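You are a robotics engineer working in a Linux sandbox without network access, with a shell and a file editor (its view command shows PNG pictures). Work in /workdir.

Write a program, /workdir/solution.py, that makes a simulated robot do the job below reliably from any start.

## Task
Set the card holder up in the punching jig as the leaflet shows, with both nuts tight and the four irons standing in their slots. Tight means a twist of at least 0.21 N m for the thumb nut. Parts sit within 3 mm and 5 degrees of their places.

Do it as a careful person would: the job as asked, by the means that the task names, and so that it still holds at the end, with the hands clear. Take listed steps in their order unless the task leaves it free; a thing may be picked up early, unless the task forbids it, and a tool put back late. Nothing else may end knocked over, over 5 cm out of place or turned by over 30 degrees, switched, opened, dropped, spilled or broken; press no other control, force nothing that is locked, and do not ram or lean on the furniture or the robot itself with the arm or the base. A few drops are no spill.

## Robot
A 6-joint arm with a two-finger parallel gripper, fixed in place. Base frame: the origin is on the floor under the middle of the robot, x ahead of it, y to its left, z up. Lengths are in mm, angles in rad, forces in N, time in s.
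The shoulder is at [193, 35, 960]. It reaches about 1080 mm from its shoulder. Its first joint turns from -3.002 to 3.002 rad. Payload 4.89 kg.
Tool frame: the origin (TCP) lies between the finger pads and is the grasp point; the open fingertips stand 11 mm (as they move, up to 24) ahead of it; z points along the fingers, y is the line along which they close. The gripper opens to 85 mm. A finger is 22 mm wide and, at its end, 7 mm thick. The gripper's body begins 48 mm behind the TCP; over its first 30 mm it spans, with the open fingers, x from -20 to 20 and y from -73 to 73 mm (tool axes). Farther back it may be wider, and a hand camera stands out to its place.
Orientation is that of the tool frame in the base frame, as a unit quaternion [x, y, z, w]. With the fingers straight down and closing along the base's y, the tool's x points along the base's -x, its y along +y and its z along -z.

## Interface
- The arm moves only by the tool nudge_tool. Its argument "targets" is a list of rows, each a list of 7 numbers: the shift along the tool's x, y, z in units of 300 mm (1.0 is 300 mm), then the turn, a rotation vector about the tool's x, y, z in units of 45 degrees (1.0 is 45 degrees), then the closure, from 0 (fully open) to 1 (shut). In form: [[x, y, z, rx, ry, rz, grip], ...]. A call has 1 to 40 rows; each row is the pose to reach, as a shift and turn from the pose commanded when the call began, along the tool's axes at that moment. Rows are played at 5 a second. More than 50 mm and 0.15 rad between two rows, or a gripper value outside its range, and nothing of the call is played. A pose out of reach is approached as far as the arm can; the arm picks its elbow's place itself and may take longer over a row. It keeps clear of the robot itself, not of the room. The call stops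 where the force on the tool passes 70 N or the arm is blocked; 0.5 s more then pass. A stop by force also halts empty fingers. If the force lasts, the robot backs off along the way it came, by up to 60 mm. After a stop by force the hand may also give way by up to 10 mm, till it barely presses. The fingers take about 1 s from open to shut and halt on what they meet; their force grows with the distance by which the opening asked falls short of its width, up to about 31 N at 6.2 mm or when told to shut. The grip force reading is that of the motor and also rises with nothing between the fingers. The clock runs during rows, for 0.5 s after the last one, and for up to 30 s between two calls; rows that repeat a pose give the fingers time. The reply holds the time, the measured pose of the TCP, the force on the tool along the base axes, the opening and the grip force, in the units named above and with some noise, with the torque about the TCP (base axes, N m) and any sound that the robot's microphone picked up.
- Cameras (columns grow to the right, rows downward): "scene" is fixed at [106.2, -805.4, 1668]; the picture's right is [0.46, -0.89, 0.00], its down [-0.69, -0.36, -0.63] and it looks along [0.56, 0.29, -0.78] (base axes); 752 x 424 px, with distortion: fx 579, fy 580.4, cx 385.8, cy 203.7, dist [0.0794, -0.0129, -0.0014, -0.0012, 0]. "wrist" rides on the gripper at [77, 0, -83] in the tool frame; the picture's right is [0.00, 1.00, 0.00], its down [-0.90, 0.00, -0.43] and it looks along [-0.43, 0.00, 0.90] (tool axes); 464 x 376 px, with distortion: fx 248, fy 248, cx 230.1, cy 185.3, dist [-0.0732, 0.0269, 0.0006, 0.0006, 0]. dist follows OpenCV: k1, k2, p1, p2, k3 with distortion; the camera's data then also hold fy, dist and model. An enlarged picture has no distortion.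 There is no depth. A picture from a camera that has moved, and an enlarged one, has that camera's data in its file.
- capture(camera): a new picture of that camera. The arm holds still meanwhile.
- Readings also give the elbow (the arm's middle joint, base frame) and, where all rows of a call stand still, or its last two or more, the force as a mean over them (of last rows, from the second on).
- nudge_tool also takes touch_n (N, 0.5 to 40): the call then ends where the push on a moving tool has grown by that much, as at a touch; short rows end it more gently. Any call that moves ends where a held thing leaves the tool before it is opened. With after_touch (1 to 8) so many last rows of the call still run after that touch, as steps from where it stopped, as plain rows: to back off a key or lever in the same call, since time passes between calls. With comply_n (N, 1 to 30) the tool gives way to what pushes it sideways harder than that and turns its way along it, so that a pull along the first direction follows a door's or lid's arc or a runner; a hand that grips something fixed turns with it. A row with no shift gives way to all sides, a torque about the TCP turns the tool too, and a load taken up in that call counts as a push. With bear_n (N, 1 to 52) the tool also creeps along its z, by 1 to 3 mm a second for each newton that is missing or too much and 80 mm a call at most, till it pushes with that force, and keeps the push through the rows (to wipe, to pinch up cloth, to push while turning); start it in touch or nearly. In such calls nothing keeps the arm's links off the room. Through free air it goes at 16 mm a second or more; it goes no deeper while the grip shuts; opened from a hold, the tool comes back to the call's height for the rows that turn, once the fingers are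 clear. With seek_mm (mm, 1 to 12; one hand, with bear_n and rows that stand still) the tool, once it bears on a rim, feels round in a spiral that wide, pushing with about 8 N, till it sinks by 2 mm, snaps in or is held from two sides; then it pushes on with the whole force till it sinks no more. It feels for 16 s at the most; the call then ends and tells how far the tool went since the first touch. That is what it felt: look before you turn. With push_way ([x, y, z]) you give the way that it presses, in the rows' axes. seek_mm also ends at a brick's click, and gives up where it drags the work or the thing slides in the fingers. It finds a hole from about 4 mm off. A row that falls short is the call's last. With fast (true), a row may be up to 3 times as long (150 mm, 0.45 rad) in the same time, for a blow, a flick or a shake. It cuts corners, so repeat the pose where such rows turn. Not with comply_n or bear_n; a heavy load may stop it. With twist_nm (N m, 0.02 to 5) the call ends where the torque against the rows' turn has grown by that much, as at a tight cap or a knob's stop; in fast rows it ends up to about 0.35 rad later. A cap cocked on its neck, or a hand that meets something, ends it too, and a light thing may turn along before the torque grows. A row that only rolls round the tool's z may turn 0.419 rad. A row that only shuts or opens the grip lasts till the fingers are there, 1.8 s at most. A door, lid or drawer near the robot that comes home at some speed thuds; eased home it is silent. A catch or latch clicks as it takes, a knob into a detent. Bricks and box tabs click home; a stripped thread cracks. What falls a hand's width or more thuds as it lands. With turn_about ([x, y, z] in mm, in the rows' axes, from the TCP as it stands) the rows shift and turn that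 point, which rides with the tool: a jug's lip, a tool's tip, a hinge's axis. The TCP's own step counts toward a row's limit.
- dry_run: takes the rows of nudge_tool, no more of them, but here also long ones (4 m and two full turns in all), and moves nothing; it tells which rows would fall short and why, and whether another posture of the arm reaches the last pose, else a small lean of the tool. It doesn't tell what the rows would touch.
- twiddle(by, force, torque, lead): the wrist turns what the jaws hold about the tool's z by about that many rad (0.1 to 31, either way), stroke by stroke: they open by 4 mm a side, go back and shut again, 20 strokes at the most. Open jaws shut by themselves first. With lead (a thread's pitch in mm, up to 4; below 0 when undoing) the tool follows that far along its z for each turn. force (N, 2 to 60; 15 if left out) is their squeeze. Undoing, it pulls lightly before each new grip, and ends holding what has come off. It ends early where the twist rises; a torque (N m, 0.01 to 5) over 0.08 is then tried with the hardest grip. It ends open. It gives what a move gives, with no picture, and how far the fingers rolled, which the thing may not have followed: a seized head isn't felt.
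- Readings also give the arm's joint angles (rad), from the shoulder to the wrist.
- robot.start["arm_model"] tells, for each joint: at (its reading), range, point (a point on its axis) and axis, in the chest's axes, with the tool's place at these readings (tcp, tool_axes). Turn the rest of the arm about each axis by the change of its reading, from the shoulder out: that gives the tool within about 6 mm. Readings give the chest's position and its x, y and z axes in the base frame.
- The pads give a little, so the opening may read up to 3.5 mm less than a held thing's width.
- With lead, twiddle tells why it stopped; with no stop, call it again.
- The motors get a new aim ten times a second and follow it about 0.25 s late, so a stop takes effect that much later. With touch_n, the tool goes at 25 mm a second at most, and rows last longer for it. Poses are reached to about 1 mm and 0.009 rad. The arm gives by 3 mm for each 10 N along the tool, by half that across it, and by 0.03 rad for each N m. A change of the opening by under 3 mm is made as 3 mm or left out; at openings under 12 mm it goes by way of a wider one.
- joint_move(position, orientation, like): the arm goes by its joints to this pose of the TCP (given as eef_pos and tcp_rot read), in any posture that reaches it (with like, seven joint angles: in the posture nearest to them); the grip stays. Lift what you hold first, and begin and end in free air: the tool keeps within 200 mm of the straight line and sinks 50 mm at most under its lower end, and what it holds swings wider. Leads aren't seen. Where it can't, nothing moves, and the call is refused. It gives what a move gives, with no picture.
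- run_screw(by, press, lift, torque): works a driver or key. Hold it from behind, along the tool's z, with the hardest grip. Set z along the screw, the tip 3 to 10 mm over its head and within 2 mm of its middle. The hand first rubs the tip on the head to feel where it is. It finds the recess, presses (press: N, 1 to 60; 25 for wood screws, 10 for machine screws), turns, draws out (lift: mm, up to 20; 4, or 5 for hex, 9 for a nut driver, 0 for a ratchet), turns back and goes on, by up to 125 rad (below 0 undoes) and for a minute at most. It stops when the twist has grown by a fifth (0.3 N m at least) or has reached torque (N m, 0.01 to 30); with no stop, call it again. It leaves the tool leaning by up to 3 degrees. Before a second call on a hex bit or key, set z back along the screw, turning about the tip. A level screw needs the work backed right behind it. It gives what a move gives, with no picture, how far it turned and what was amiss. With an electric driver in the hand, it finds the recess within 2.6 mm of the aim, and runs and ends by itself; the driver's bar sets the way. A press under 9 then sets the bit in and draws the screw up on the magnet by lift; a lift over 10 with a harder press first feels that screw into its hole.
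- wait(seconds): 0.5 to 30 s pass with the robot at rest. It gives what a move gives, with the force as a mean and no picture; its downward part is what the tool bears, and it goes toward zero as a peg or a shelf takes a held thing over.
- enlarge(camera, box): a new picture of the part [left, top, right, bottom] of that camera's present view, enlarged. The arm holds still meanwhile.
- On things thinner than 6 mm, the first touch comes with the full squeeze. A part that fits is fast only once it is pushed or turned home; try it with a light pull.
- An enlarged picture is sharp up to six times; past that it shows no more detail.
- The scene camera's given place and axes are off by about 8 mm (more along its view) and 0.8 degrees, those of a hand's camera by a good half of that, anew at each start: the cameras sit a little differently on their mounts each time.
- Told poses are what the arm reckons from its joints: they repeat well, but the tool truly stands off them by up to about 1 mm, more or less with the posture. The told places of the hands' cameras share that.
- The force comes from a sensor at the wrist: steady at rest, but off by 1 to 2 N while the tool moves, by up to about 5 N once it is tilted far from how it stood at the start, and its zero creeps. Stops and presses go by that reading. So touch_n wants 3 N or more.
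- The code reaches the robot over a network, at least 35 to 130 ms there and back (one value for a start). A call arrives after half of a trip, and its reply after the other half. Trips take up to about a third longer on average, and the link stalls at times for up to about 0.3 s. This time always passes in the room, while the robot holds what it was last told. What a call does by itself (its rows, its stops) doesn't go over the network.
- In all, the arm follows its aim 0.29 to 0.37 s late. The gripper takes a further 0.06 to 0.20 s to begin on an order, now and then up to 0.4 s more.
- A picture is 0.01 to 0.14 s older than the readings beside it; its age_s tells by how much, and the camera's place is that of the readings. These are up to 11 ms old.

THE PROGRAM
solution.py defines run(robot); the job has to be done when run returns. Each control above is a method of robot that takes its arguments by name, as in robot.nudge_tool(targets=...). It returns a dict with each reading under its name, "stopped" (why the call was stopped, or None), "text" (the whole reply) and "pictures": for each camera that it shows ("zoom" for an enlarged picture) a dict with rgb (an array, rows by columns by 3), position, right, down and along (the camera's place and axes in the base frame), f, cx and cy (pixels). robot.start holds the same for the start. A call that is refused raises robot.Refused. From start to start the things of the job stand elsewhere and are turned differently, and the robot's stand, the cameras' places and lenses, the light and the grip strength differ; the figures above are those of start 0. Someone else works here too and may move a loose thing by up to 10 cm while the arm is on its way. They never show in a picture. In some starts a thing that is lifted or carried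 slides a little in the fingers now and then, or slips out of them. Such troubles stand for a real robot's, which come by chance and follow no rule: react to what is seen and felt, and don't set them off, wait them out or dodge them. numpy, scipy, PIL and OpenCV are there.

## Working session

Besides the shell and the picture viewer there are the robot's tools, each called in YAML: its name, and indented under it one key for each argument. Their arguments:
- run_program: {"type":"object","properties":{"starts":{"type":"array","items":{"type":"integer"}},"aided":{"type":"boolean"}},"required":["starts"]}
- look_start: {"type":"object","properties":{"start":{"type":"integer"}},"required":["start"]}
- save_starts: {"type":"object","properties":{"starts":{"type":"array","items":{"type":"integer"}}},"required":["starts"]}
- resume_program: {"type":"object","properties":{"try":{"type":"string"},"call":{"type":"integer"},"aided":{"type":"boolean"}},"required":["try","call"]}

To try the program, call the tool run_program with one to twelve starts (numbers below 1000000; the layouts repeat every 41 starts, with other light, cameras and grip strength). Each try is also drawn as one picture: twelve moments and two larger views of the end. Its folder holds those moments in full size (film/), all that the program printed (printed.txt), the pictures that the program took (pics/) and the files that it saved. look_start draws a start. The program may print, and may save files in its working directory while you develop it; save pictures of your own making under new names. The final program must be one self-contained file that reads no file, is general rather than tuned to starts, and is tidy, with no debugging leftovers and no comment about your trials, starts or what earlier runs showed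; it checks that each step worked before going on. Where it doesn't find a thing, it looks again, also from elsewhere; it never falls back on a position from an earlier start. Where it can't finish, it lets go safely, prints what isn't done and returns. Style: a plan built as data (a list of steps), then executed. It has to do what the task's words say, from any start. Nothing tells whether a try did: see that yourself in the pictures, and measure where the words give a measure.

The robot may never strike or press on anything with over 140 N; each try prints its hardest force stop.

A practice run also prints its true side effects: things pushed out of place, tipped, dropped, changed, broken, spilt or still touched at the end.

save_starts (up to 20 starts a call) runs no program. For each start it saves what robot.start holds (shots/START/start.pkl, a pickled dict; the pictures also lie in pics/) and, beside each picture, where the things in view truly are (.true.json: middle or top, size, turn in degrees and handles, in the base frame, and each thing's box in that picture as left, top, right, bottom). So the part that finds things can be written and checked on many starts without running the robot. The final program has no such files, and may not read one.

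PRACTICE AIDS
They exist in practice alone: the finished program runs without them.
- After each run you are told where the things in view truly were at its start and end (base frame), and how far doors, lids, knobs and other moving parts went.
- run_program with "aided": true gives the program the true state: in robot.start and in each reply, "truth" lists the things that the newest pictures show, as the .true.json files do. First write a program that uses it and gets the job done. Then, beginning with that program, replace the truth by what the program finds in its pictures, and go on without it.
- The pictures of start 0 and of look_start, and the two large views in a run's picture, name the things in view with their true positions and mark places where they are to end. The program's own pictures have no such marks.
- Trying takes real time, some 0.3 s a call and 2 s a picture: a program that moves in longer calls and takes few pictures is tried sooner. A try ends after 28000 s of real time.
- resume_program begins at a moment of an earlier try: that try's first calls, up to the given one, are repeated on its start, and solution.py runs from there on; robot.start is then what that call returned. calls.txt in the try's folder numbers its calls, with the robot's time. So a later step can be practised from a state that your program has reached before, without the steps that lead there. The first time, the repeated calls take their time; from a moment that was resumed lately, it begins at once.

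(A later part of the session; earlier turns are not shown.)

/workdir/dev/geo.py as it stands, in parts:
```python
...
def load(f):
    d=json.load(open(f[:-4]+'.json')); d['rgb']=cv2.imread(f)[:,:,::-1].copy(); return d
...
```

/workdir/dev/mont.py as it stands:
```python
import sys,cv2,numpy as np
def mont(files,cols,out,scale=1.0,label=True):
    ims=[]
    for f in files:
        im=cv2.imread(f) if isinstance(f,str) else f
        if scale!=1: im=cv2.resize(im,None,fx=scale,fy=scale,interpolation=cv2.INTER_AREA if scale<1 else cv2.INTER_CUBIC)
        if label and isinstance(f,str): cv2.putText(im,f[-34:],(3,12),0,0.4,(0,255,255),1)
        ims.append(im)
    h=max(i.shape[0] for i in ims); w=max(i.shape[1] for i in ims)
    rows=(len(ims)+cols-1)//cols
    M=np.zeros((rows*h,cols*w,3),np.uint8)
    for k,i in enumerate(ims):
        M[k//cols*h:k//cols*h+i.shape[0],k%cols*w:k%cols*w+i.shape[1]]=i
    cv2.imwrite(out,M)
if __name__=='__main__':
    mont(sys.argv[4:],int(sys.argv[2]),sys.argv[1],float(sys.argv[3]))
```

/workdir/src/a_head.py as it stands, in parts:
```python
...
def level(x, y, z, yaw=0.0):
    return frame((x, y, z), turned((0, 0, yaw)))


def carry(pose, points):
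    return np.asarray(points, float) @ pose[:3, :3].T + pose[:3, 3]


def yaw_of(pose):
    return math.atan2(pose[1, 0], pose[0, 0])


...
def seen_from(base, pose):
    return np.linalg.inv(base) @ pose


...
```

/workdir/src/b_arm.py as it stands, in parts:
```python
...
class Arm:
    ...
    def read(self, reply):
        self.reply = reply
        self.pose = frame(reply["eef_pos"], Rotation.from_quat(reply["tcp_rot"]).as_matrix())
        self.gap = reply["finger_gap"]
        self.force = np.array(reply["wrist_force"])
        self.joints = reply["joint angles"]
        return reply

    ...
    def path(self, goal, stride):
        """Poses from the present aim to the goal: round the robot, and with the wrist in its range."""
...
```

run_program:
  starts: [0,1,3,4,5,6,7,8,9,10,14,16]
  aided: true

```text
start 0: the program ran to its end; ended at 72 s after 51 calls; force stops 0; side effects: none; picture: runs/014_start0/film.png
truly, at the start (base frame, mm): punching jig middle [775.0, -340.0, 775.0], turned -5.0 degrees; punching pad middle [693.0, 76.0, 760.0], turned -98.0 degrees; tan back panel middle [671.0, -47.0, 764.0], turned -102.0 degrees; brown pocket panel middle [649.0, -170.0, 764.0], turned -97.0 degrees; clear guide plate middle [650.0, -535.0, 779.0], turned -87.0 degrees; fibre washer middle [573.0, -493.0, 765.0], turned -87.0 degrees; fibre washer middle [576.0, -543.0, 765.0], turned -87.0 degrees; narrow stitching iron middle [578.0, -683.0, 807.0], turned -87.0 degrees; narrow stitching iron middle [574.0, -593.0, 807.0], turned -87.0 degrees; wide stitching iron middle [580.0, -728.0, 807.0], turned -87.0 degrees; wide stitching iron middle [576.0, -638.0, 807.0], turned -87.0 degrees; thumb nut middle [661.0, -654.0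, 770.0], turned -87.0 degrees; thumb nut middle [664.0, -714.0, 770.0], turned -87.0 degrees
truly, at the end (base frame, mm): punching jig middle [775.0, -340.0, 775.0], turned -5.0 degrees; punching pad middle [693.0, 76.0, 760.0], turned -98.0 degrees; brown pocket panel middle [649.0, -170.0, 764.0], turned -97.0 degrees; clear guide plate middle [650.0, -535.0, 779.0], turned -87.0 degrees; fibre washer middle [573.0, -493.0, 765.0], turned -87.0 degrees; fibre washer middle [576.0, -543.0, 765.0], turned -87.0 degrees; narrow stitching iron middle [578.0, -683.0, 807.0], turned -87.0 degrees; narrow stitching iron middle [574.0, -593.0, 807.0], turned -87.0 degrees; wide stitching iron middle [580.0, -728.0, 807.0], turned -87.0 degrees; wide stitching iron middle [576.0, -638.0, 807.0], turned -87.0 degrees; thumb nut middle [661.0, -654.0, 770.0], turned -87.0 degrees; thumb nut middle [664.0, -714.0, 770.0], turned -87.0 degrees; iron tray middle [624.0, -606.0, 765.0], turned -87.0 degrees; punching leaflet middle [825.0, -757.0, 883.0], turned -102.0 degrees; tape backing scrap middle [988.0, -451.0, 750.0], its own corners [[972.0, -449.0, 750.0], [973.0, -458.0, 750.0], [1002.0, -453.0, 750.0], [1000.0, -446.0, 750.0]], 100% lying open; mallet middle [981.0, -546.0, 757.0], turned -177.0 degrees
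iron tray [621.00 -616.00 762.00 | 92.25 tilt 0.00] 0.9360418319702148
jig 0.7809566855430603 [767.81 -343.34 762.98 | 175.03 tilt 0.00] 0.9523809342403633
cal [ 5.6340e+00  5.4048e+00  8.7050e-01  3.4000e-03  6.2000e-03 -1.0900e-02] [776.25 -340.61 764.00 | 175.67 tilt 0.00] 0.9278606942093018
touch 764.1 [0.5 0.1 0.8] 764.1 [0.4 0.2 0.7] 0.0
touch 764.0 [ 0.1 -0.2  0.4] 764.0 [ 0.  -0.3  0.6] 0.0
leather 0.4686535894870758 [801.57 -736.43 762.00 | 78.79 tilt 0.00] 0.461893759100534

start 1: the program ran to its end; ended at 74 s after 51 calls; force stops 0; side effects: none; picture: runs/014_start1/film.png
truly, at the start (base frame, mm): punching jig middle [670.0, -310.0, 775.0], turned -90.0 degrees; punching pad middle [638.0, 118.0, 760.0], turned -88.0 degrees; tan back panel middle [637.0, -7.0, 764.0], turned -92.0 degrees; brown pocket panel middle [637.0, -132.0, 764.0], turned -87.0 degrees; clear guide plate middle [611.0, -510.0, 779.0], turned -89.0 degrees; fibre washer middle [536.0, -466.0, 765.0], turned -89.0 degrees; fibre washer middle [536.0, -516.0, 765.0], turned -89.0 degrees; narrow stitching iron middle [534.0, -656.0, 807.0], turned -89.0 degrees; narrow stitching iron middle [533.0, -566.0, 807.0], turned -89.0 degrees; wide stitching iron middle [534.0, -701.0, 807.0], turned -89.0 degrees; wide stitching iron middle [533.0, -611.0, 807.0], turned -89.0 degrees; thumb nut middle [617.0, -630.0, 770.0], turned -89.0 degrees; thumb nut middle [618.0, -690.0, 770.0], turned -89.0 degrees; leather tray middle [637.0, -7.0, 756.0], turned -90.0 degrees
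truly, at the end (base frame, mm): punching jig middle [670.0, -310.0, 775.0], turned -90.0 degrees; punching pad middle [638.0, 118.0, 760.0], turned -88.0 degrees; tan back panel middle [637.0, -7.0, 764.0], turned -92.0 degrees; brown pocket panel middle [637.0, -132.0, 764.0], turned -87.0 degrees; clear guide plate middle [611.0, -510.0, 779.0], turned -89.0 degrees; fibre washer middle [536.0, -466.0, 765.0], turned -89.0 degrees; fibre washer middle [536.0, -516.0, 765.0], turned -89.0 degrees; narrow stitching iron middle [534.0, -656.0, 807.0], turned -89.0 degrees; narrow stitching iron middle [533.0, -566.0, 807.0], turned -89.0 degrees; wide stitching iron middle [534.0, -701.0, 807.0], turned -89.0 degrees; wide stitching iron middle [533.0, -611.0, 807.0], turned -89.0 degrees; thumb nut middle [617.0, -630.0, 770.0], turned -89.0 degrees; thumb nut middle [618.0, -690.0, 770.0], turned -89.0 degrees; iron tray middle [582.0, -580.0, 765.0], turned -89.0 degrees; punching leaflet middle [775.0, -707.0, 883.0], turned -102.0 degrees; tape backing scrap middle [938.0, -401.0, 750.0], its own corners [[922.0, -399.0, 750.0], [923.0, -408.0, 750.0], [952.0, -403.0, 750.0], [950.0, -396.0, 750.0]], 100% lying open
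iron tray [578.00 -586.00 762.00 | 89.95 tilt 0.00] 0.9468061327934265
jig 0.8350135087966919 [666.52 -312.87 757.22 | 89.60 tilt 0.00] 0.9523809342403633
cal [ 6.2085e+00  5.2928e+00 -7.0285e+00  2.6000e-03 -8.1000e-03  3.7000e-03] [670.68 -310.33 764.00 | 89.34 tilt 0.00] 0.8118811849034409
touch 763.8 [0.4 0.4 0.7] 763.8 [0.  0.2 0.6] 0.0
touch 763.9 [-0.5  0.2  0.3] 763.9 [-0.5  0.1  0.3] 0.0
leather 0.9530237913131714 [637.40 -9.58 762.00 | 88.97 tilt 0.00] 0.6462584814197795

start 3: the program ran to its end; ended at 74 s after 51 calls; force stops 0; side effects: none; picture: runs/014_start3/film.png
truly, at the start (base frame, mm): punching jig middle [681.0, -378.0, 775.0], turned 28.0 degrees; punching pad middle [641.0, 63.0, 760.0], turned -79.0 degrees; tan back panel middle [660.0, -61.0, 764.0], turned -83.0 degrees; brown pocket panel middle [680.0, -184.0, 764.0], turned -78.0 degrees; clear guide plate middle [664.0, -575.0, 779.0], turned -95.0 degrees; fibre washer middle [593.0, -524.0, 765.0], turned -95.0 degrees; fibre washer middle [589.0, -573.0, 765.0], turned -95.0 degrees; narrow stitching iron middle [574.0, -713.0, 807.0], turned -95.0 degrees; narrow stitching iron middle [581.0, -623.0, 807.0], turned -95.0 degrees; wide stitching iron middle [570.0, -757.0, 807.0], turned -95.0 degrees; wide stitching iron middle [577.0, -668.0, 807.0], turned -95.0 degrees; thumb nut middle [659.0, -695.0, 770.0], turned -95.0 degrees; thumb nut middle [654.0, -754.0, 770.0], turned -95.0 degrees
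truly, at the end (base frame, mm): punching jig middle [681.0, -378.0, 775.0], turned 28.0 degrees; punching pad middle [641.0, 63.0, 760.0], turned -79.0 degrees; tan back panel middle [660.0, -61.0, 764.0], turned -83.0 degrees; brown pocket panel middle [680.0, -184.0, 764.0], turned -78.0 degrees; clear guide plate middle [664.0, -575.0, 779.0], turned -95.0 degrees; fibre washer middle [593.0, -524.0, 765.0], turned -95.0 degrees; fibre washer middle [589.0, -573.0, 765.0], turned -95.0 degrees; narrow stitching iron middle [574.0, -713.0, 807.0], turned -95.0 degrees; narrow stitching iron middle [581.0, -623.0, 807.0], turned -95.0 degrees; wide stitching iron middle [570.0, -757.0, 807.0], turned -95.0 degrees; wide stitching iron middle [577.0, -668.0, 807.0], turned -95.0 degrees; thumb nut middle [659.0, -695.0, 770.0], turned -95.0 degrees; thumb nut middle [654.0, -754.0, 770.0], turned -95.0 degrees; iron tray middle [629.0, -642.0, 765.0], turned -95.0 degrees; punching leaflet middle [824.0, -757.0, 883.0], turned -102.0 degrees; tape backing scrap middle [988.0, -451.0, 750.0], its own corners [[971.0, -450.0, 750.0], [973.0, -458.0, 750.0], [1002.0, -453.0, 750.0], [1000.0, -446.0, 750.0]], 100% lying open
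iron tray [627.00 -646.00 762.00 | 85.37 tilt 0.00] 0.9021431803703308
jig 0.8074070811271667 [676.90 -378.82 766.65 | 27.30 tilt 0.00] 0.9523809342403633
cal [ 2.9280e-01  7.5340e-01  1.8313e+00 -5.0000e-04  8.6000e-03  5.5000e-03] [681.18 -377.47 764.00 | 27.13 tilt 0.00] 0.9653465322639937
touch 763.8 [-0.2 -0.1  0.8] 763.8 [-0.3  0.   0.4] 0.0
touch 763.9 [ 0.  -0.6  1. ] 763.9 [-0.1 -0.3  0.4] 0.0
leather 0.9290866255760193 [659.83 -59.84 762.00 | 98.57 tilt 0.00] 0.5442176685640249

start 4: the program ran to its end; ended at 77 s after 51 calls; force stops 0; side effects: none; picture: runs/014_start4/film.png
truly, at the start (base frame, mm): punching jig middle [640.0, -359.0, 775.0], turned -8.0 degrees; punching pad middle [629.0, 50.0, 760.0], turned -85.0 degrees; tan back panel middle [635.0, -75.0, 764.0], turned -89.0 degrees; brown pocket panel middle [642.0, -200.0, 764.0], turned -84.0 degrees; clear guide plate middle [614.0, -593.0, 779.0], turned -91.0 degrees; fibre washer middle [540.0, -546.0, 765.0], turned -91.0 degrees; fibre washer middle [539.0, -596.0, 765.0], turned -91.0 degrees; narrow stitching iron middle [532.0, -736.0, 807.0], turned -91.0 degrees; narrow stitching iron middle [534.0, -646.0, 807.0], turned -91.0 degrees; wide stitching iron middle [531.0, -781.0, 807.0], turned -91.0 degrees; wide stitching iron middle [533.0, -691.0, 807.0], turned -91.0 degrees; thumb nut middle [616.0, -713.0, 770.0], turned -91.0 degrees; thumb nut middle [615.0, -773.0, 770.0], turned -91.0 degrees; leather tray middle [635.0, -75.0, 756.0], turned -87.0 degrees
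truly, at the end (base frame, mm): punching jig middle [640.0, -359.0, 775.0], turned -9.0 degrees; punching pad middle [629.0, 50.0, 760.0], turned -85.0 degrees; tan back panel middle [635.0, -75.0, 764.0], turned -89.0 degrees; brown pocket panel middle [642.0, -200.0, 764.0], turned -84.0 degrees; clear guide plate middle [614.0, -593.0, 779.0], turned -91.0 degrees; fibre washer middle [540.0, -546.0, 765.0], turned -91.0 degrees; fibre washer middle [539.0, -596.0, 765.0], turned -91.0 degrees; narrow stitching iron middle [532.0, -736.0, 807.0], turned -91.0 degrees; narrow stitching iron middle [534.0, -646.0, 807.0], turned -91.0 degrees; wide stitching iron middle [531.0, -781.0, 807.0], turned -91.0 degrees; wide stitching iron middle [533.0, -691.0, 807.0], turned -91.0 degrees; thumb nut middle [616.0, -713.0, 770.0], turned -91.0 degrees; thumb nut middle [615.0, -773.0, 770.0], turned -91.0 degrees; iron tray middle [582.0, -662.0, 765.0], turned -91.0 degrees; punching leaflet middle [775.0, -757.0, 883.0], turned -102.0 degrees; tape backing scrap middle [938.0, -451.0, 750.0], its own corners [[922.0, -449.0, 750.0], [923.0, -458.0, 750.0], [952.0, -453.0, 750.0], [950.0, -446.0, 750.0]], 100% lying open
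iron tray [592.00 -662.00 762.00 | 89.95 tilt 0.00] 0.9329746961593628
jig 0.7737789750099182 [648.07 -364.43 763.91 | 171.51 tilt 0.00] 0.9523809342403633
cal [-4.3793e+00 -7.2845e+00 -4.4596e+00  4.8000e-03  1.0600e-02 -6.2000e-03] [640.09 -358.71 764.00 | 172.02 tilt 0.00] 0.8461538440542088
touch 763.9 [-0.1  0.   0.1] 763.9 [-0.2  0.1  0.2] 0.0
touch 764.1 [-0.5 -0.4  0.5] 764.1 [-0.4 -0.3  0.2] 0.0
leather 0.9379413723945618 [634.51 -75.96 762.00 | 93.49 tilt 0.00] 0.4761904599935218

start 5: the program ran to its end; ended at 74 s after 51 calls; force stops 0; side effects: none; picture: runs/014_start5/film.png
truly, at the start (base frame, mm): punching jig middle [655.0, -210.0, 775.0], turned -8.0 degrees; punching pad middle [555.0, 226.0, 760.0], turned -93.0 degrees; tan back panel middle [544.0, 101.0, 764.0], turned -97.0 degrees; brown pocket panel middle [533.0, -23.0, 764.0], turned -92.0 degrees; clear guide plate middle [556.0, -400.0, 779.0], turned -86.0 degrees; fibre washer middle [478.0, -359.0, 765.0], turned -86.0 degrees; fibre washer middle [481.0, -409.0, 765.0], turned -86.0 degrees; narrow stitching iron middle [486.0, -549.0, 807.0], turned -86.0 degrees; narrow stitching iron middle [480.0, -459.0, 807.0], turned -86.0 degrees; wide stitching iron middle [488.0, -594.0, 807.0], turned -86.0 degrees; wide stitching iron middle [483.0, -504.0, 807.0], turned -86.0 degrees; thumb nut middle [568.0, -519.0, 770.0], turned -86.0 degrees; thumb nut middle [572.0, -579.0, 770.0], turned -86.0 degrees; iron tray middle [530.0, -471.0, 765.0], turned -86.0 degrees
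truly, at the end (base frame, mm): punching jig middle [655.0, -210.0, 775.0], turned -8.0 degrees; punching pad middle [555.0, 226.0, 760.0], turned -93.0 degrees; tan back panel middle [544.0, 101.0, 764.0], turned -97.0 degrees; brown pocket panel middle [533.0, -23.0, 764.0], turned -92.0 degrees; clear guide plate middle [556.0, -400.0, 779.0], turned -86.0 degrees; fibre washer middle [478.0, -359.0, 765.0], turned -86.0 degrees; fibre washer middle [481.0, -409.0, 765.0], turned -86.0 degrees; narrow stitching iron middle [486.0, -549.0, 807.0], turned -86.0 degrees; narrow stitching iron middle [480.0, -459.0, 807.0], turned -86.0 degrees; wide stitching iron middle [488.0, -594.0, 807.0], turned -86.0 degrees; wide stitching iron middle [483.0, -504.0, 807.0], turned -86.0 degrees; thumb nut middle [568.0, -519.0, 770.0], turned -86.0 degrees; thumb nut middle [572.0, -579.0, 770.0], turned -86.0 degrees; iron tray middle [530.0, -471.0, 765.0], turned -86.0 degrees; punching leaflet middle [724.0, -607.0, 883.0], turned -102.0 degrees; tape backing scrap middle [888.0, -301.0, 750.0], its own corners [[871.0, -300.0, 750.0], [873.0, -308.0, 750.0], [902.0, -303.0, 750.0], [900.0, -296.0, 750.0]], 100% lying open
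iron tray [531.00 -465.00 762.00 | 93.97 tilt 0.00] 0.9136314988136292
jig 0.7485690712928772 [659.88 -206.67 762.97 | 172.16 tilt 0.00] 0.9523809342403633
cal [-2.5615 -1.6316 -2.3682  0.0027 -0.0129  0.0216] [654.73 -209.47 764.00 | 170.75 tilt 0.00] 0.9603960372267425
touch 763.6 [ 0.1  0.1 -0.1] 763.6 [0.1 0.2 0.1] 0.0
touch 763.8 [0.2 0.6 0.3] 763.8 [ 0.1  0.5 -0.2] 0.0
leather 0.8981651663780212 [542.67 99.94 762.00 | 83.70 tilt 0.00] 0.4761904599935218

start 6: the program ran to its end; ended at 74 s after 51 calls; force stops 0; side effects: none; picture: runs/014_start6/film.png
truly, at the start (base frame, mm): punching jig middle [676.0, -224.0, 775.0], turned -99.0 degrees; punching pad middle [518.0, 205.0, 760.0], turned -87.0 degrees; tan back panel middle [520.0, 80.0, 764.0], turned -91.0 degrees; brown pocket panel middle [523.0, -45.0, 764.0], turned -86.0 degrees; clear guide plate middle [552.0, -411.0, 779.0], turned -89.0 degrees; fibre washer middle [476.0, -368.0, 765.0], turned -89.0 degrees; fibre washer middle [477.0, -418.0, 765.0], turned -89.0 degrees; narrow stitching iron middle [477.0, -558.0, 807.0], turned -89.0 degrees; narrow stitching iron middle [474.0, -468.0, 807.0], turned -89.0 degrees; wide stitching iron middle [478.0, -603.0, 807.0], turned -89.0 degrees; wide stitching iron middle [475.0, -513.0, 807.0], turned -89.0 degrees; thumb nut middle [560.0, -531.0, 770.0], turned -89.0 degrees; thumb nut middle [562.0, -591.0, 770.0], turned -89.0 degrees; iron tray middle [524.0, -482.0, 765.0], turned -89.0 degrees
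truly, at the end (base frame, mm): punching jig middle [676.0, -224.0, 775.0], turned -99.0 degrees; punching pad middle [518.0, 205.0, 760.0], turned -87.0 degrees; tan back panel middle [520.0, 80.0, 764.0], turned -91.0 degrees; brown pocket panel middle [523.0, -45.0, 764.0], turned -86.0 degrees; clear guide plate middle [552.0, -411.0, 779.0], turned -89.0 degrees; fibre washer middle [476.0, -368.0, 765.0], turned -89.0 degrees; fibre washer middle [477.0, -418.0, 765.0], turned -89.0 degrees; narrow stitching iron middle [477.0, -558.0, 807.0], turned -89.0 degrees; narrow stitching iron middle [474.0, -468.0, 807.0], turned -89.0 degrees; wide stitching iron middle [478.0, -603.0, 807.0], turned -89.0 degrees; wide stitching iron middle [475.0, -513.0, 807.0], turned -89.0 degrees; thumb nut middle [560.0, -531.0, 770.0], turned -89.0 degrees; thumb nut middle [562.0, -591.0, 770.0], turned -89.0 degrees; iron tray middle [524.0, -482.0, 765.0], turned -89.0 degrees; punching leaflet middle [725.0, -607.0, 883.0], turned -102.0 degrees; tape backing scrap middle [888.0, -301.0, 750.0], its own corners [[872.0, -299.0, 750.0], [873.0, -308.0, 750.0], [902.0, -303.0, 750.0], [900.0, -296.0, 750.0]], 100% lying open
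iron tray [524.00 -486.00 762.00 | 90.53 tilt 0.00] 0.9331960678100586
jig 0.786952555179596 [674.27 -225.61 763.65 | 80.89 tilt 0.00] 0.9047618939909299
cal [ 3.7446 -1.8284 -1.2127 -0.007  -0.0058  0.0112] [676.53 -223.36 764.00 | 80.16 tilt 0.00] 0.954455441764533
touch 763.9 [ 0.4 -0.1  0.4] 763.9 [0.4 0.1 0.3] 0.0
touch 763.8 [ 0.1 -0.2  0.3] 763.8 [ 0.3 -0.1  0. ] 0.0
leather 0.9540722966194153 [520.22 78.98 762.00 | 90.46 tilt 0.00] 0.4761904599935218

start 7: the program ran to its end; ended at 70 s after 51 calls; force stops 0; side effects: none; picture: runs/014_start7/film.png
truly, at the start (base frame, mm): punching jig middle [670.0, -310.0, 775.0], turned -90.0 degrees; punching pad middle [571.0, 126.0, 760.0], turned -82.0 degrees; tan back panel middle [584.0, 2.0, 764.0], turned -86.0 degrees; brown pocket panel middle [597.0, -123.0, 764.0], turned -81.0 degrees; clear guide plate middle [611.0, -537.0, 779.0], turned -93.0 degrees; fibre washer middle [538.0, -488.0, 765.0], turned -93.0 degrees; fibre washer middle [535.0, -538.0, 765.0], turned -93.0 degrees; narrow stitching iron middle [523.0, -677.0, 807.0], turned -93.0 degrees; narrow stitching iron middle [528.0, -588.0, 807.0], turned -93.0 degrees; wide stitching iron middle [521.0, -722.0, 807.0], turned -93.0 degrees; wide stitching iron middle [526.0, -633.0, 807.0], turned -93.0 degrees; thumb nut middle [609.0, -657.0, 770.0], turned -93.0 degrees; thumb nut middle [605.0, -717.0, 770.0], turned -93.0 degrees
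truly, at the end (base frame, mm): punching jig middle [670.0, -310.0, 775.0], turned -90.0 degrees; punching pad middle [571.0, 126.0, 760.0], turned -82.0 degrees; tan back panel middle [584.0, 2.0, 764.0], turned -86.0 degrees; brown pocket panel middle [597.0, -123.0, 764.0], turned -81.0 degrees; clear guide plate middle [611.0, -537.0, 779.0], turned -93.0 degrees; fibre washer middle [538.0, -488.0, 765.0], turned -93.0 degrees; fibre washer middle [535.0, -538.0, 765.0], turned -93.0 degrees; narrow stitching iron middle [523.0, -677.0, 807.0], turned -93.0 degrees; narrow stitching iron middle [528.0, -588.0, 807.0], turned -93.0 degrees; wide stitching iron middle [521.0, -722.0, 807.0], turned -93.0 degrees; wide stitching iron middle [526.0, -633.0, 807.0], turned -93.0 degrees; thumb nut middle [609.0, -657.0, 770.0], turned -93.0 degrees; thumb nut middle [605.0, -717.0, 770.0], turned -93.0 degrees; iron tray middle [577.0, -605.0, 765.0], turned -93.0 degrees; punching leaflet middle [774.0, -707.0, 883.0], turned -102.0 degrees; tape backing scrap middle [938.0, -401.0, 750.0], its own corners [[921.0, -400.0, 750.0], [923.0, -408.0, 750.0], [952.0, -403.0, 750.0], [950.0, -396.0, 750.0]], 100% lying open
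iron tray [576.00 -607.00 762.00 | 85.37 tilt 0.00] 0.9251490235328674
jig 0.7919781804084778 [669.55 -312.18 763.94 | 90.06 tilt 0.00] 0.9523809342403633
cal [ 2.9037e+00 -1.2160e+00 -1.4217e+00  7.0000e-04 -1.0200e-02  2.4300e-02] [669.67 -310.06 764.00 | 88.56 tilt 0.00] 0.7445544524968141
touch 764.1 [-0.2 -0.2  0.4] 764.1 [-0.2  0.   0.1] 0.0
touch 764.2 [ 0.  -0.1  0.1] 764.2 [-0.1 -0.2 -0.3] 0.0
leather 0.47464853525161743 [746.68 -669.72 762.00 | 76.57 tilt 0.00] 0.10204081285575467

start 8: the program ran to its end; ended at 75 s after 51 calls; force stops 0; side effects: none; picture: runs/014_start8/film.png
truly, at the start (base frame, mm): punching jig middle [221.0, 693.0, 775.0], turned 9.0 degrees; punching pad middle [-231.0, 655.0, 760.0], turned -9.0 degrees; tan back panel middle [-108.0, 631.0, 764.0], turned -13.0 degrees; brown pocket panel middle [14.0, 607.0, 764.0], turned -8.0 degrees; clear guide plate middle [410.0, 620.0, 779.0], turned 0.0 degrees; fibre washer middle [365.0, 545.0, 765.0], turned 0.0 degrees; fibre washer middle [415.0, 545.0, 765.0], turned 0.0 degrees; narrow stitching iron middle [555.0, 541.0, 807.0], turned 0.0 degrees; narrow stitching iron middle [465.0, 541.0, 807.0], turned 0.0 degrees; wide stitching iron middle [600.0, 541.0, 807.0], turned 0.0 degrees; wide stitching iron middle [510.0, 541.0, 807.0], turned 0.0 degrees; thumb nut middle [530.0, 625.0, 770.0], turned 0.0 degrees; thumb nut middle [590.0, 625.0, 770.0], turned 0.0 degrees; iron tray middle [480.0, 590.0, 765.0], turned 0.0 degrees
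truly, at the end (base frame, mm): punching jig middle [221.0, 693.0, 775.0], turned 10.0 degrees; punching pad middle [-231.0, 655.0, 760.0], turned -9.0 degrees; tan back panel middle [-108.0, 631.0, 764.0], turned -13.0 degrees; brown pocket panel middle [14.0, 607.0, 764.0], turned -8.0 degrees; clear guide plate middle [410.0, 620.0, 779.0], turned 0.0 degrees; fibre washer middle [365.0, 545.0, 765.0], turned 0.0 degrees; fibre washer middle [415.0, 545.0, 765.0], turned 0.0 degrees; narrow stitching iron middle [555.0, 541.0, 807.0], turned 0.0 degrees; narrow stitching iron middle [465.0, 541.0, 807.0], turned 0.0 degrees; wide stitching iron middle [600.0, 541.0, 807.0], turned 0.0 degrees; wide stitching iron middle [510.0, 541.0, 807.0], turned 0.0 degrees; thumb nut middle [530.0, 625.0, 770.0], turned 0.0 degrees; thumb nut middle [590.0, 625.0, 770.0], turned 0.0 degrees; iron tray middle [480.0, 590.0, 765.0], turned 0.0 degrees; punching leaflet middle [607.0, 775.0, 883.0], turned -12.0 degrees; tape backing scrap middle [301.0, 938.0, 750.0], its own corners [[299.0, 922.0, 750.0], [308.0, 923.0, 750.0], [303.0, 952.0, 750.0], [296.0, 950.0, 750.0]], 100% lying open
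iron tray [476.00 595.00 762.00 | -1.15 tilt 0.00] 0.9346520304679871
jig 0.8201708197593689 [221.35 699.77 756.40 | 9.35 tilt 0.00] 0.9523809342403633
cal [ 6.8740e-01 -2.4830e+00 -9.5269e+00  2.5000e-03 -1.3400e-02  1.5900e-02] [220.38 692.55 764.00 | 8.30 tilt 0.00] 0.8594059371904716
touch 763.9 [0.7 0.2 1. ] 763.9 [0.5 0.  0.6] 0.0
touch 763.7 [ 0.5 -0.3  0.9] 763.7 [ 0.5 -0.5  0.5] 0.0
leather 0.9561837911605835 [-108.86 630.29 762.00 | 167.98 tilt 0.00] 0.4761904599935218

start 9: the program crashed; ended at 23 s after 26 calls; force stops 0; side effects: none; picture: runs/014_start9/film.png
truly, at the start (base frame, mm): punching jig middle [770.0, -310.0, 775.0], turned -90.0 degrees; punching pad middle [711.0, 136.0, 760.0], turned -80.0 degrees; tan back panel middle [728.0, 12.0, 764.0], turned -84.0 degrees; brown pocket panel middle [745.0, -112.0, 764.0], turned -79.0 degrees; clear guide plate middle [706.0, -491.0, 779.0], turned -89.0 degrees; fibre washer middle [630.0, -447.0, 765.0], turned -89.0 degrees; fibre washer middle [631.0, -497.0, 765.0], turned -89.0 degrees; narrow stitching iron middle [628.0, -637.0, 807.0], turned -89.0 degrees; narrow stitching iron middle [627.0, -547.0, 807.0], turned -89.0 degrees; wide stitching iron middle [629.0, -682.0, 807.0], turned -89.0 degrees; wide stitching iron middle [628.0, -592.0, 807.0], turned -89.0 degrees; thumb nut middle [712.0, -611.0, 770.0], turned -89.0 degrees; thumb nut middle [713.0, -671.0, 770.0], turned -89.0 degrees; iron tray middle [677.0, -562.0, 765.0], turned -89.0 degrees
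truly, at the end (base frame, mm): punching jig middle [770.0, -310.0, 775.0], turned -90.0 degrees; punching pad middle [711.0, 136.0, 760.0], turned -80.0 degrees; tan back panel middle [728.0, 12.0, 764.0], turned -84.0 degrees; clear guide plate middle [706.0, -491.0, 779.0], turned -89.0 degrees; fibre washer middle [630.0, -447.0, 765.0], turned -89.0 degrees; fibre washer middle [631.0, -497.0, 765.0], turned -89.0 degrees; narrow stitching iron middle [628.0, -637.0, 807.0], turned -89.0 degrees; narrow stitching iron middle [627.0, -547.0, 807.0], turned -89.0 degrees; wide stitching iron middle [629.0, -682.0, 807.0], turned -89.0 degrees; wide stitching iron middle [628.0, -592.0, 807.0], turned -89.0 degrees; thumb nut middle [712.0, -611.0, 770.0], turned -89.0 degrees; thumb nut middle [713.0, -671.0, 770.0], turned -89.0 degrees; punching leaflet middle [880.0, -702.0, 883.0], turned -100.0 degrees; iron tray middle [677.0, -562.0, 765.0], turned -89.0 degrees; tape backing scrap middle [1038.0, -401.0, 750.0], its own corners [[1022.0, -399.0, 750.0], [1023.0, -408.0, 750.0], [1052.0, -403.0, 750.0], [1050.0, -396.0, 750.0]], 100% lying open; pencil middle [1074.0, -388.0, 754.0], turned -176.0 degrees
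iron tray [676.00 -562.00 762.00 | 90.53 tilt 0.00] 0.9548569321632385
jig 0.3442022502422333 [1160.62 -444.11 757.27 | 6.05 tilt 0.00] 0.24761904290249445
cal [-5.9026 -6.1195 -1.7504 -0.0137  0.0363  0.0296] [1176.53 -435.40 764.00 | 5.46 tilt 0.00] 0.09653465322639937
Traceback (most recent call last):
  File "solution.py", line 489, in run
    why=a.move(raised(t,-20),stride=1.5,touch_n=3+2*k); z=a.pose[2,3]; f=a.force; a.rest(); print('touch',round(z-24,2),f,round(a.pose[2,3]-24,2),a.force,a.gap)
  File "solution.py", line 200, in move
    why = self.play(part + part[-1:], **options)
  File "solution.py", line 170, in play
    why = self.read(self.robot.nudge_tool(targets=rows, **options))["stopped"]
                    ~~~~~~~~~~~~~~~~~~~~~^^^^^^^^^^^^^^^^^^^^^^^^^
Refused: row 1 steps farther than a row can; nothing moved

start 10: the program ran to its end; ended at 70 s after 51 calls; force stops 0; side effects: none; picture: runs/014_start10/film.png
truly, at the start (base frame, mm): punching jig middle [670.0, -10.0, 775.0], turned -90.0 degrees; punching pad middle [610.0, 433.0, 760.0], turned -96.0 degrees; tan back panel middle [593.0, 309.0, 764.0], turned -100.0 degrees; brown pocket panel middle [575.0, 185.0, 764.0], turned -95.0 degrees; clear guide plate middle [627.0, -238.0, 779.0], turned -94.0 degrees; fibre washer middle [556.0, -188.0, 765.0], turned -94.0 degrees; fibre washer middle [552.0, -238.0, 765.0], turned -94.0 degrees; narrow stitching iron middle [538.0, -378.0, 807.0], turned -94.0 degrees; narrow stitching iron middle [545.0, -288.0, 807.0], turned -94.0 degrees; wide stitching iron middle [535.0, -422.0, 807.0], turned -94.0 degrees; wide stitching iron middle [541.0, -333.0, 807.0], turned -94.0 degrees; thumb nut middle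 [624.0, -359.0, 770.0], turned -94.0 degrees; thumb nut middle [620.0, -418.0, 770.0], turned -94.0 degrees; iron tray middle [592.0, -306.0, 765.0], turned -94.0 degrees
truly, at the end (base frame, mm): punching jig middle [670.0, -10.0, 775.0], turned -90.0 degrees; punching pad middle [610.0, 433.0, 760.0], turned -96.0 degrees; tan back panel middle [593.0, 309.0, 764.0], turned -100.0 degrees; brown pocket panel middle [575.0, 185.0, 764.0], turned -95.0 degrees; clear guide plate middle [627.0, -238.0, 779.0], turned -94.0 degrees; fibre washer middle [556.0, -188.0, 765.0], turned -94.0 degrees; fibre washer middle [552.0, -238.0, 765.0], turned -94.0 degrees; narrow stitching iron middle [538.0, -378.0, 807.0], turned -94.0 degrees; narrow stitching iron middle [545.0, -288.0, 807.0], turned -94.0 degrees; wide stitching iron middle [535.0, -422.0, 807.0], turned -94.0 degrees; wide stitching iron middle [541.0, -333.0, 807.0], turned -94.0 degrees; thumb nut middle [624.0, -359.0, 770.0], turned -94.0 degrees; thumb nut middle [620.0, -418.0, 770.0], turned -94.0 degrees; iron tray middle [592.0, -306.0, 765.0], turned -94.0 degrees; punching leaflet middle [775.0, -407.0, 883.0], turned -102.0 degrees; mallet middle [931.0, -196.0, 757.0], turned -177.0 degrees
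iron tray [585.00 -310.00 762.00 | 85.94 tilt 0.00] 0.9215230941772461
jig 0.8259849548339844 [663.42 -14.15 759.17 | 90.83 tilt 0.00] 0.9523809342403633
cal [ 0.5239  2.6514 -4.6243 -0.0091  0.0078  0.0083] [668.64 -10.90 764.00 | 90.39 tilt 0.00] 0.9184890619543179
touch 763.6 [ 0.2 -0.7  0.6] 763.6 [ 0.1 -0.8  0.4] 0.0
touch 763.6 [0.3 0.9 0. ] 763.6 [0.4 0.8 0. ] 0.0
leather 0.9038788080215454 [591.09 307.84 762.00 | 82.40 tilt 0.00] 0.4761904599935218

start 14: the program ran to its end; ended at 71 s after 51 calls; force stops 0; side effects: none; picture: runs/014_start14/film.png
truly, at the start (base frame, mm): punching jig middle [746.0, -311.0, 775.0], turned 160.0 degrees; punching pad middle [694.0, 154.0, 760.0], turned -81.0 degrees; tan back panel middle [709.0, 30.0, 764.0], turned -85.0 degrees; brown pocket panel middle [723.0, -94.0, 764.0], turned -80.0 degrees; clear guide plate middle [717.0, -520.0, 779.0], turned -92.0 degrees; fibre washer middle [644.0, -473.0, 765.0], turned -92.0 degrees; fibre washer middle [642.0, -523.0, 765.0], turned -92.0 degrees; narrow stitching iron middle [633.0, -663.0, 807.0], turned -92.0 degrees; narrow stitching iron middle [636.0, -573.0, 807.0], turned -92.0 degrees; wide stitching iron middle [632.0, -708.0, 807.0], turned -92.0 degrees; wide stitching iron middle [635.0, -618.0, 807.0], turned -92.0 degrees; thumb nut middle [718.0, -641.0, 770.0], turned -92.0 degrees; thumb nut middle [716.0, -701.0, 770.0], turned -92.0 degrees
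truly, at the end (base frame, mm): punching jig middle [746.0, -311.0, 775.0], turned 160.0 degrees; tan back panel middle [709.0, 30.0, 764.0], turned -85.0 degrees; brown pocket panel middle [723.0, -94.0, 764.0], turned -80.0 degrees; clear guide plate middle [717.0, -520.0, 779.0], turned -92.0 degrees; fibre washer middle [644.0, -473.0, 765.0], turned -92.0 degrees; fibre washer middle [642.0, -523.0, 765.0], turned -92.0 degrees; narrow stitching iron middle [633.0, -663.0, 807.0], turned -92.0 degrees; narrow stitching iron middle [636.0, -573.0, 807.0], turned -92.0 degrees; wide stitching iron middle [632.0, -708.0, 807.0], turned -92.0 degrees; wide stitching iron middle [635.0, -618.0, 807.0], turned -92.0 degrees; thumb nut middle [718.0, -641.0, 770.0], turned -92.0 degrees; thumb nut middle [716.0, -701.0, 770.0], turned -92.0 degrees; iron tray middle [685.0, -589.0, 765.0], turned -92.0 degrees; punching leaflet middle [875.0, -707.0, 883.0], turned -102.0 degrees; tape backing scrap middle [1038.0, -401.0, 750.0], its own corners [[1022.0, -399.0, 750.0], [1023.0, -408.0, 750.0], [1052.0, -403.0, 750.0], [1050.0, -396.0, 750.0]], 100% lying open; pencil middle [1074.0, -388.0, 754.0], turned -176.0 degrees
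iron tray [690.00 -591.00 762.00 | 87.66 tilt 0.00] 0.9312561750411987
jig 0.7596359848976135 [746.63 -314.83 761.65 | 159.81 tilt 0.00] 0.933333315555556
cal [-2.2990e-01 -3.4509e+00 -5.6339e+00 -1.9000e-03  9.1000e-03 -7.4000e-03] [745.06 -310.83 764.00 | 160.29 tilt 0.00] 0.8950495014057446
touch 764.8 [-0.2 -0.1  0.8] 764.8 [-0.2  0.   0.2] 0.0
touch 764.8 [ 0.2 -0.4  0.2] 764.8 [ 0.1 -0.1  0. ] 0.0
leather 0.5387805104255676 [849.04 -683.97 762.00 | 78.60 tilt 0.00] 0.5279503050936822

start 16: the program ran to its end; ended at 72 s after 51 calls; force stops 0; side effects: none; picture: runs/014_start16/film.png
truly, at the start (base frame, mm): punching jig middle [693.0, 325.0, 775.0], turned -45.0 degrees; punching pad middle [305.0, 593.0, 760.0], turned -43.0 degrees; tan back panel middle [394.0, 505.0, 764.0], turned -47.0 degrees; brown pocket panel middle [482.0, 417.0, 764.0], turned -42.0 degrees; clear guide plate middle [798.0, 140.0, 779.0], turned -48.0 degrees; fibre washer middle [712.0, 124.0, 765.0], turned -48.0 degrees; fibre washer middle [746.0, 86.0, 765.0], turned -48.0 degrees; narrow stitching iron middle [836.0, -21.0, 807.0], turned -48.0 degrees; narrow stitching iron middle [776.0, 46.0, 807.0], turned -48.0 degrees; wide stitching iron middle [866.0, -54.0, 807.0], turned -48.0 degrees; wide stitching iron middle [806.0, 13.0, 807.0], turned -48.0 degrees; thumb nut middle [882.0, 54.0, 770.0], turned -48.0 degrees; thumb nut middle [922.0, 9.0, 770.0], turned -48.0 degrees; iron tray middle [823.0, 68.0, 765.0], turned -48.0 degrees
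truly, at the end (base frame, mm): punching jig middle [693.0, 325.0, 775.0], turned -45.0 degrees; punching pad middle [305.0, 593.0, 760.0], turned -43.0 degrees; tan back panel middle [394.0, 505.0, 764.0], turned -47.0 degrees; brown pocket panel middle [482.0, 417.0, 764.0], turned -42.0 degrees; clear guide plate middle [798.0, 140.0, 779.0], turned -48.0 degrees; fibre washer middle [712.0, 124.0, 765.0], turned -48.0 degrees; fibre washer middle [746.0, 86.0, 765.0], turned -48.0 degrees; narrow stitching iron middle [836.0, -21.0, 807.0], turned -48.0 degrees; narrow stitching iron middle [776.0, 46.0, 807.0], turned -48.0 degrees; wide stitching iron middle [866.0, -54.0, 807.0], turned -48.0 degrees; wide stitching iron middle [806.0, 13.0, 807.0], turned -48.0 degrees; thumb nut middle [882.0, 54.0, 770.0], turned -48.0 degrees; thumb nut middle [922.0, 9.0, 770.0], turned -48.0 degrees; iron tray middle [823.0, 68.0, 765.0], turned -48.0 degrees; punching leaflet middle [1047.0, 119.0, 883.0], turned -57.0 degrees; tape backing scrap middle [947.0, 450.0, 750.0], its own corners [[934.0, 440.0, 750.0], [941.0, 435.0, 750.0], [958.0, 459.0, 750.0], [952.0, 462.0, 750.0]], 100% lying open
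iron tray [824.00 70.00 762.00 | 133.50 tilt 0.00] 0.9355409741401672
jig 0.8319319486618042 [694.29 325.25 766.33 | 135.83 tilt 0.00] 0.9523809342403633
cal [-1.9999 -1.2973  1.3316  0.0043  0.0029  0.0081] [692.98 324.58 764.00 | 135.38 tilt 0.00] 0.9108910855014215
touch 763.6 [ 0.7 -0.1  0.6] 763.6 [ 0.6 -0.2 -0.1] 0.0
touch 763.5 [ 1.3 -0.5  1.3] 763.5 [ 0.7 -0.3  0.5] 0.0
leather 0.9505730271339417 [393.94 503.27 762.00 | 135.59 tilt 0.00] 0.4761904599935218
```

```bash
cd /workdir && cat > dev/s3.py <<'E'
import pickle,json,glob,time,sys
sys.path.insert(0,'dev'); from mont import mont
exec(''.join(open(f).read() for f in sorted(glob.glob('src/[abcd]_*.py'))))
ims=[]
for s in (0,1,3,4,5,6,7,8,10,14,16):
    d=pickle.load(open(f'runs/014_start{s}/data.pkl','rb'))
    T={t['name']:t for t in d['truth'].values()}
    it=T['iron tray']; F=level(*it['centre'][:2],750,math.radians(it['yaw']))
    l=T['punching leaflet']; L=seen_from(F,level(*l['centre'],math.radians(l['yaw'])))
    if s==0: print(l,it,T['leather tray'] if 'leather tray' in T else '')
    print(s,np.round(L[:3,3]),round(math.degrees(yaw_of(L))),'foot corners',np.round(carry(L,[(-l['size'][0]/2,-l['size'][1]/2,0),(l['size'][0]/2,-l['size'][1]/2,0)])[:,:2]).tolist(), 'jig',np.round(carry(np.linalg.inv(F),T['punching jig']['centre'])))
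    ims.append(d['iron'][0]['rgb'][:270,:,::-1].copy())
mont(ims,4,'tmp/m.png')
E
python3 dev/s3.py
```

```text
{'name': 'punching leaflet', 'centre': [825.0, -757.0, 883.0], 'size': [420.0, 193.0, 265.0], 'yaw': -102.0, 'tilt': 0, 'foot_top_z': [750.0, 1015.0]} {'name': 'iron tray', 'centre': [624.0, -606.0, 765.0], 'size': [300.0, 160.0, 31.0], 'yaw': -87.0, 'tilt': 0, 'foot_top_z': [750.0, 781.0]} {'name': 'leather tray', 'centre': [671.0, -47.0, 756.0], 'size': [390.0, 130.0, 13.0], 'yaw': -100.0, 'tilt': 0, 'foot_top_z': [750.0, 763.0]}
0 [161. 193. 133.] -15 foot corners [[-67.0, 154.0], [339.0, 45.0]] jig [-258.  165.   25.]
1 [130. 191. 133.] -13 foot corners [[-96.0, 144.0], [313.0, 49.0]] jig [-268.   93.   25.]
3 [ 98. 204. 133.] -7 foot corners [[-123.0, 134.0], [294.0, 83.0]] jig [-268.   29.   25.]
4 [ 92. 195. 133.] -11 foot corners [[-133.0, 140.0], [279.0, 60.0]] jig [-304.   53.   25.]
5 [149. 184. 133.] -16 foot corners [[-79.0, 149.0], [324.0, 33.0]] jig [-252.  143.   25.]
6 [128. 199. 133.] -13 foot corners [[-98.0, 152.0], [311.0, 58.0]] jig [-255.  156.   25.]
7 [ 92. 202. 133.] -9 foot corners [[-131.0, 140.0], [284.0, 74.0]] jig [-299.   77.   25.]
8 [127. 185. 133.] -12 foot corners [[-98.0, 134.0], [312.0, 47.0]] jig [-259.  103.   25.]
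10 [ 88. 190. 133.] -8 foot corners [[-133.0, 123.0], [283.0, 65.0]] jig [-301.   57.   25.]
14 [111. 194. 133.] -10 foot corners [[-112.0, 135.0], [301.0, 63.0]] jig [-280.   51.   25.]
16 [112. 201. 133.] -9 foot corners [[-111.0, 138.0], [304.0, 72.0]] jig [-278.   75.   25.]
```

View /workdir/tmp/m.png

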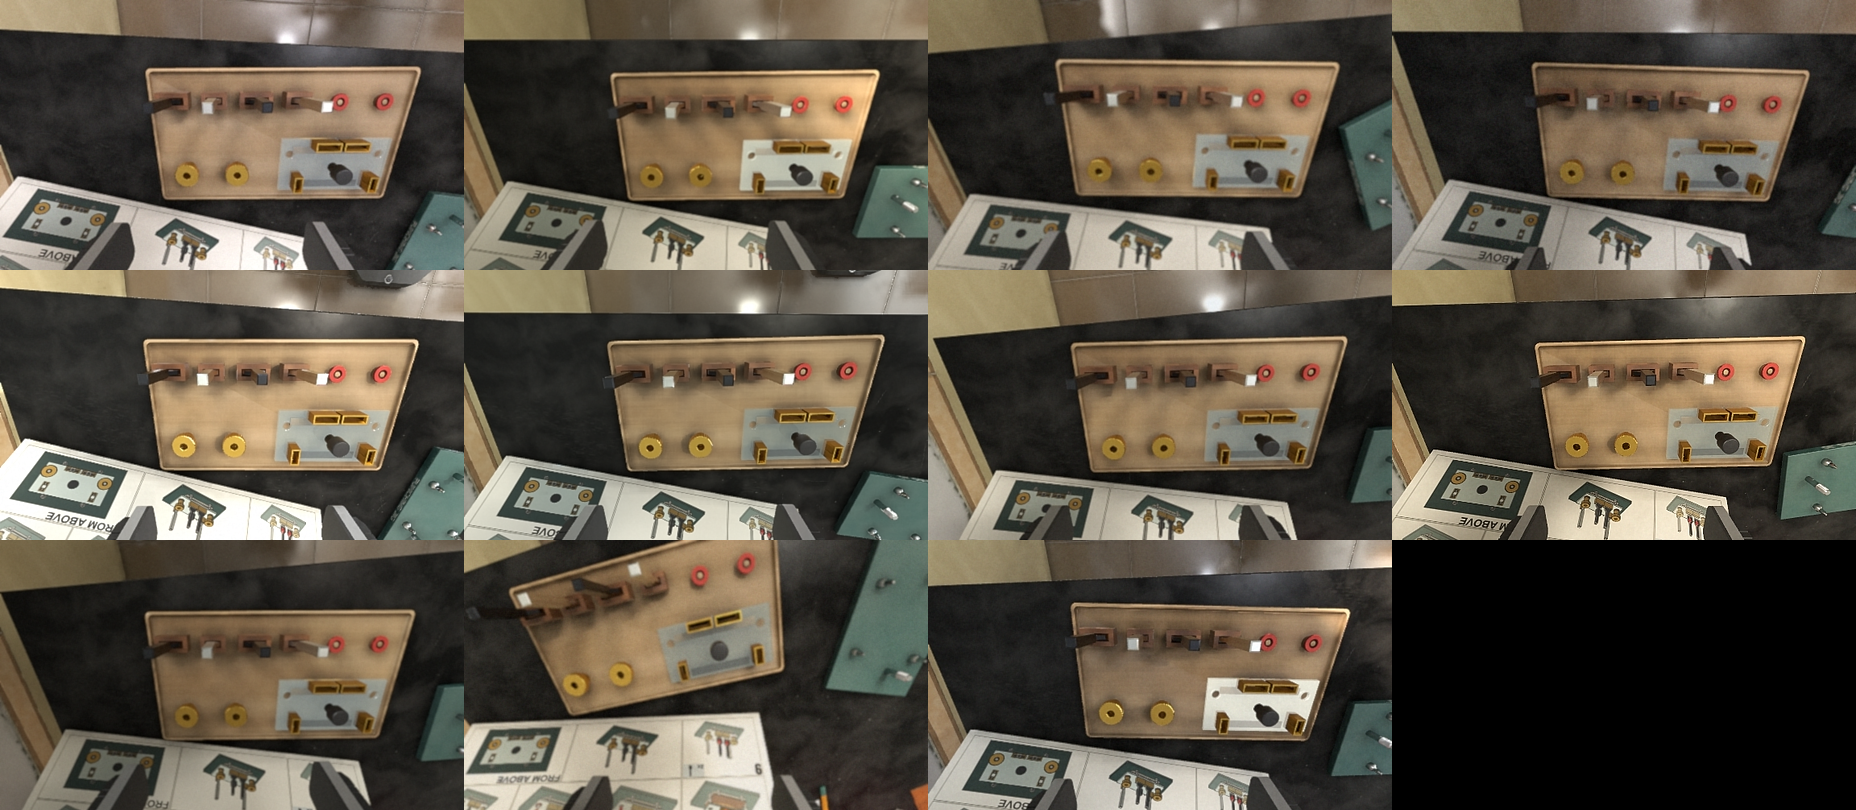

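```bash
cd /workdir && python3 - <<'E'
import sys,cv2,json,numpy as np,glob
sys.path.insert(0,'dev'); from mont import mont
for f in sorted(glob.glob('runs/002_start0/pics/*zoom.png')): print(f,cv2.imread(f).shape)
E
python3 dev/mont.py tmp/m.png 3 0.8 runs/002_start0/pics/00[1-6]_zoom.png; grep -n "fell short\|short" runs/014_start14/*.txt | head -3
```

```text
runs/002_start0/pics/001_zoom.png (421, 752, 3)
runs/002_start0/pics/002_zoom.png (421, 752, 3)
runs/002_start0/pics/003_zoom.png (421, 752, 3)
runs/002_start0/pics/004_zoom.png (421, 752, 3)
runs/002_start0/pics/005_zoom.png (421, 752, 3)
runs/002_start0/pics/006_zoom.png (421, 752, 3)
runs/002_start0/pics/007_zoom.png (421, 752, 3)
runs/002_start0/pics/008_zoom.png (421, 752, 3)
```

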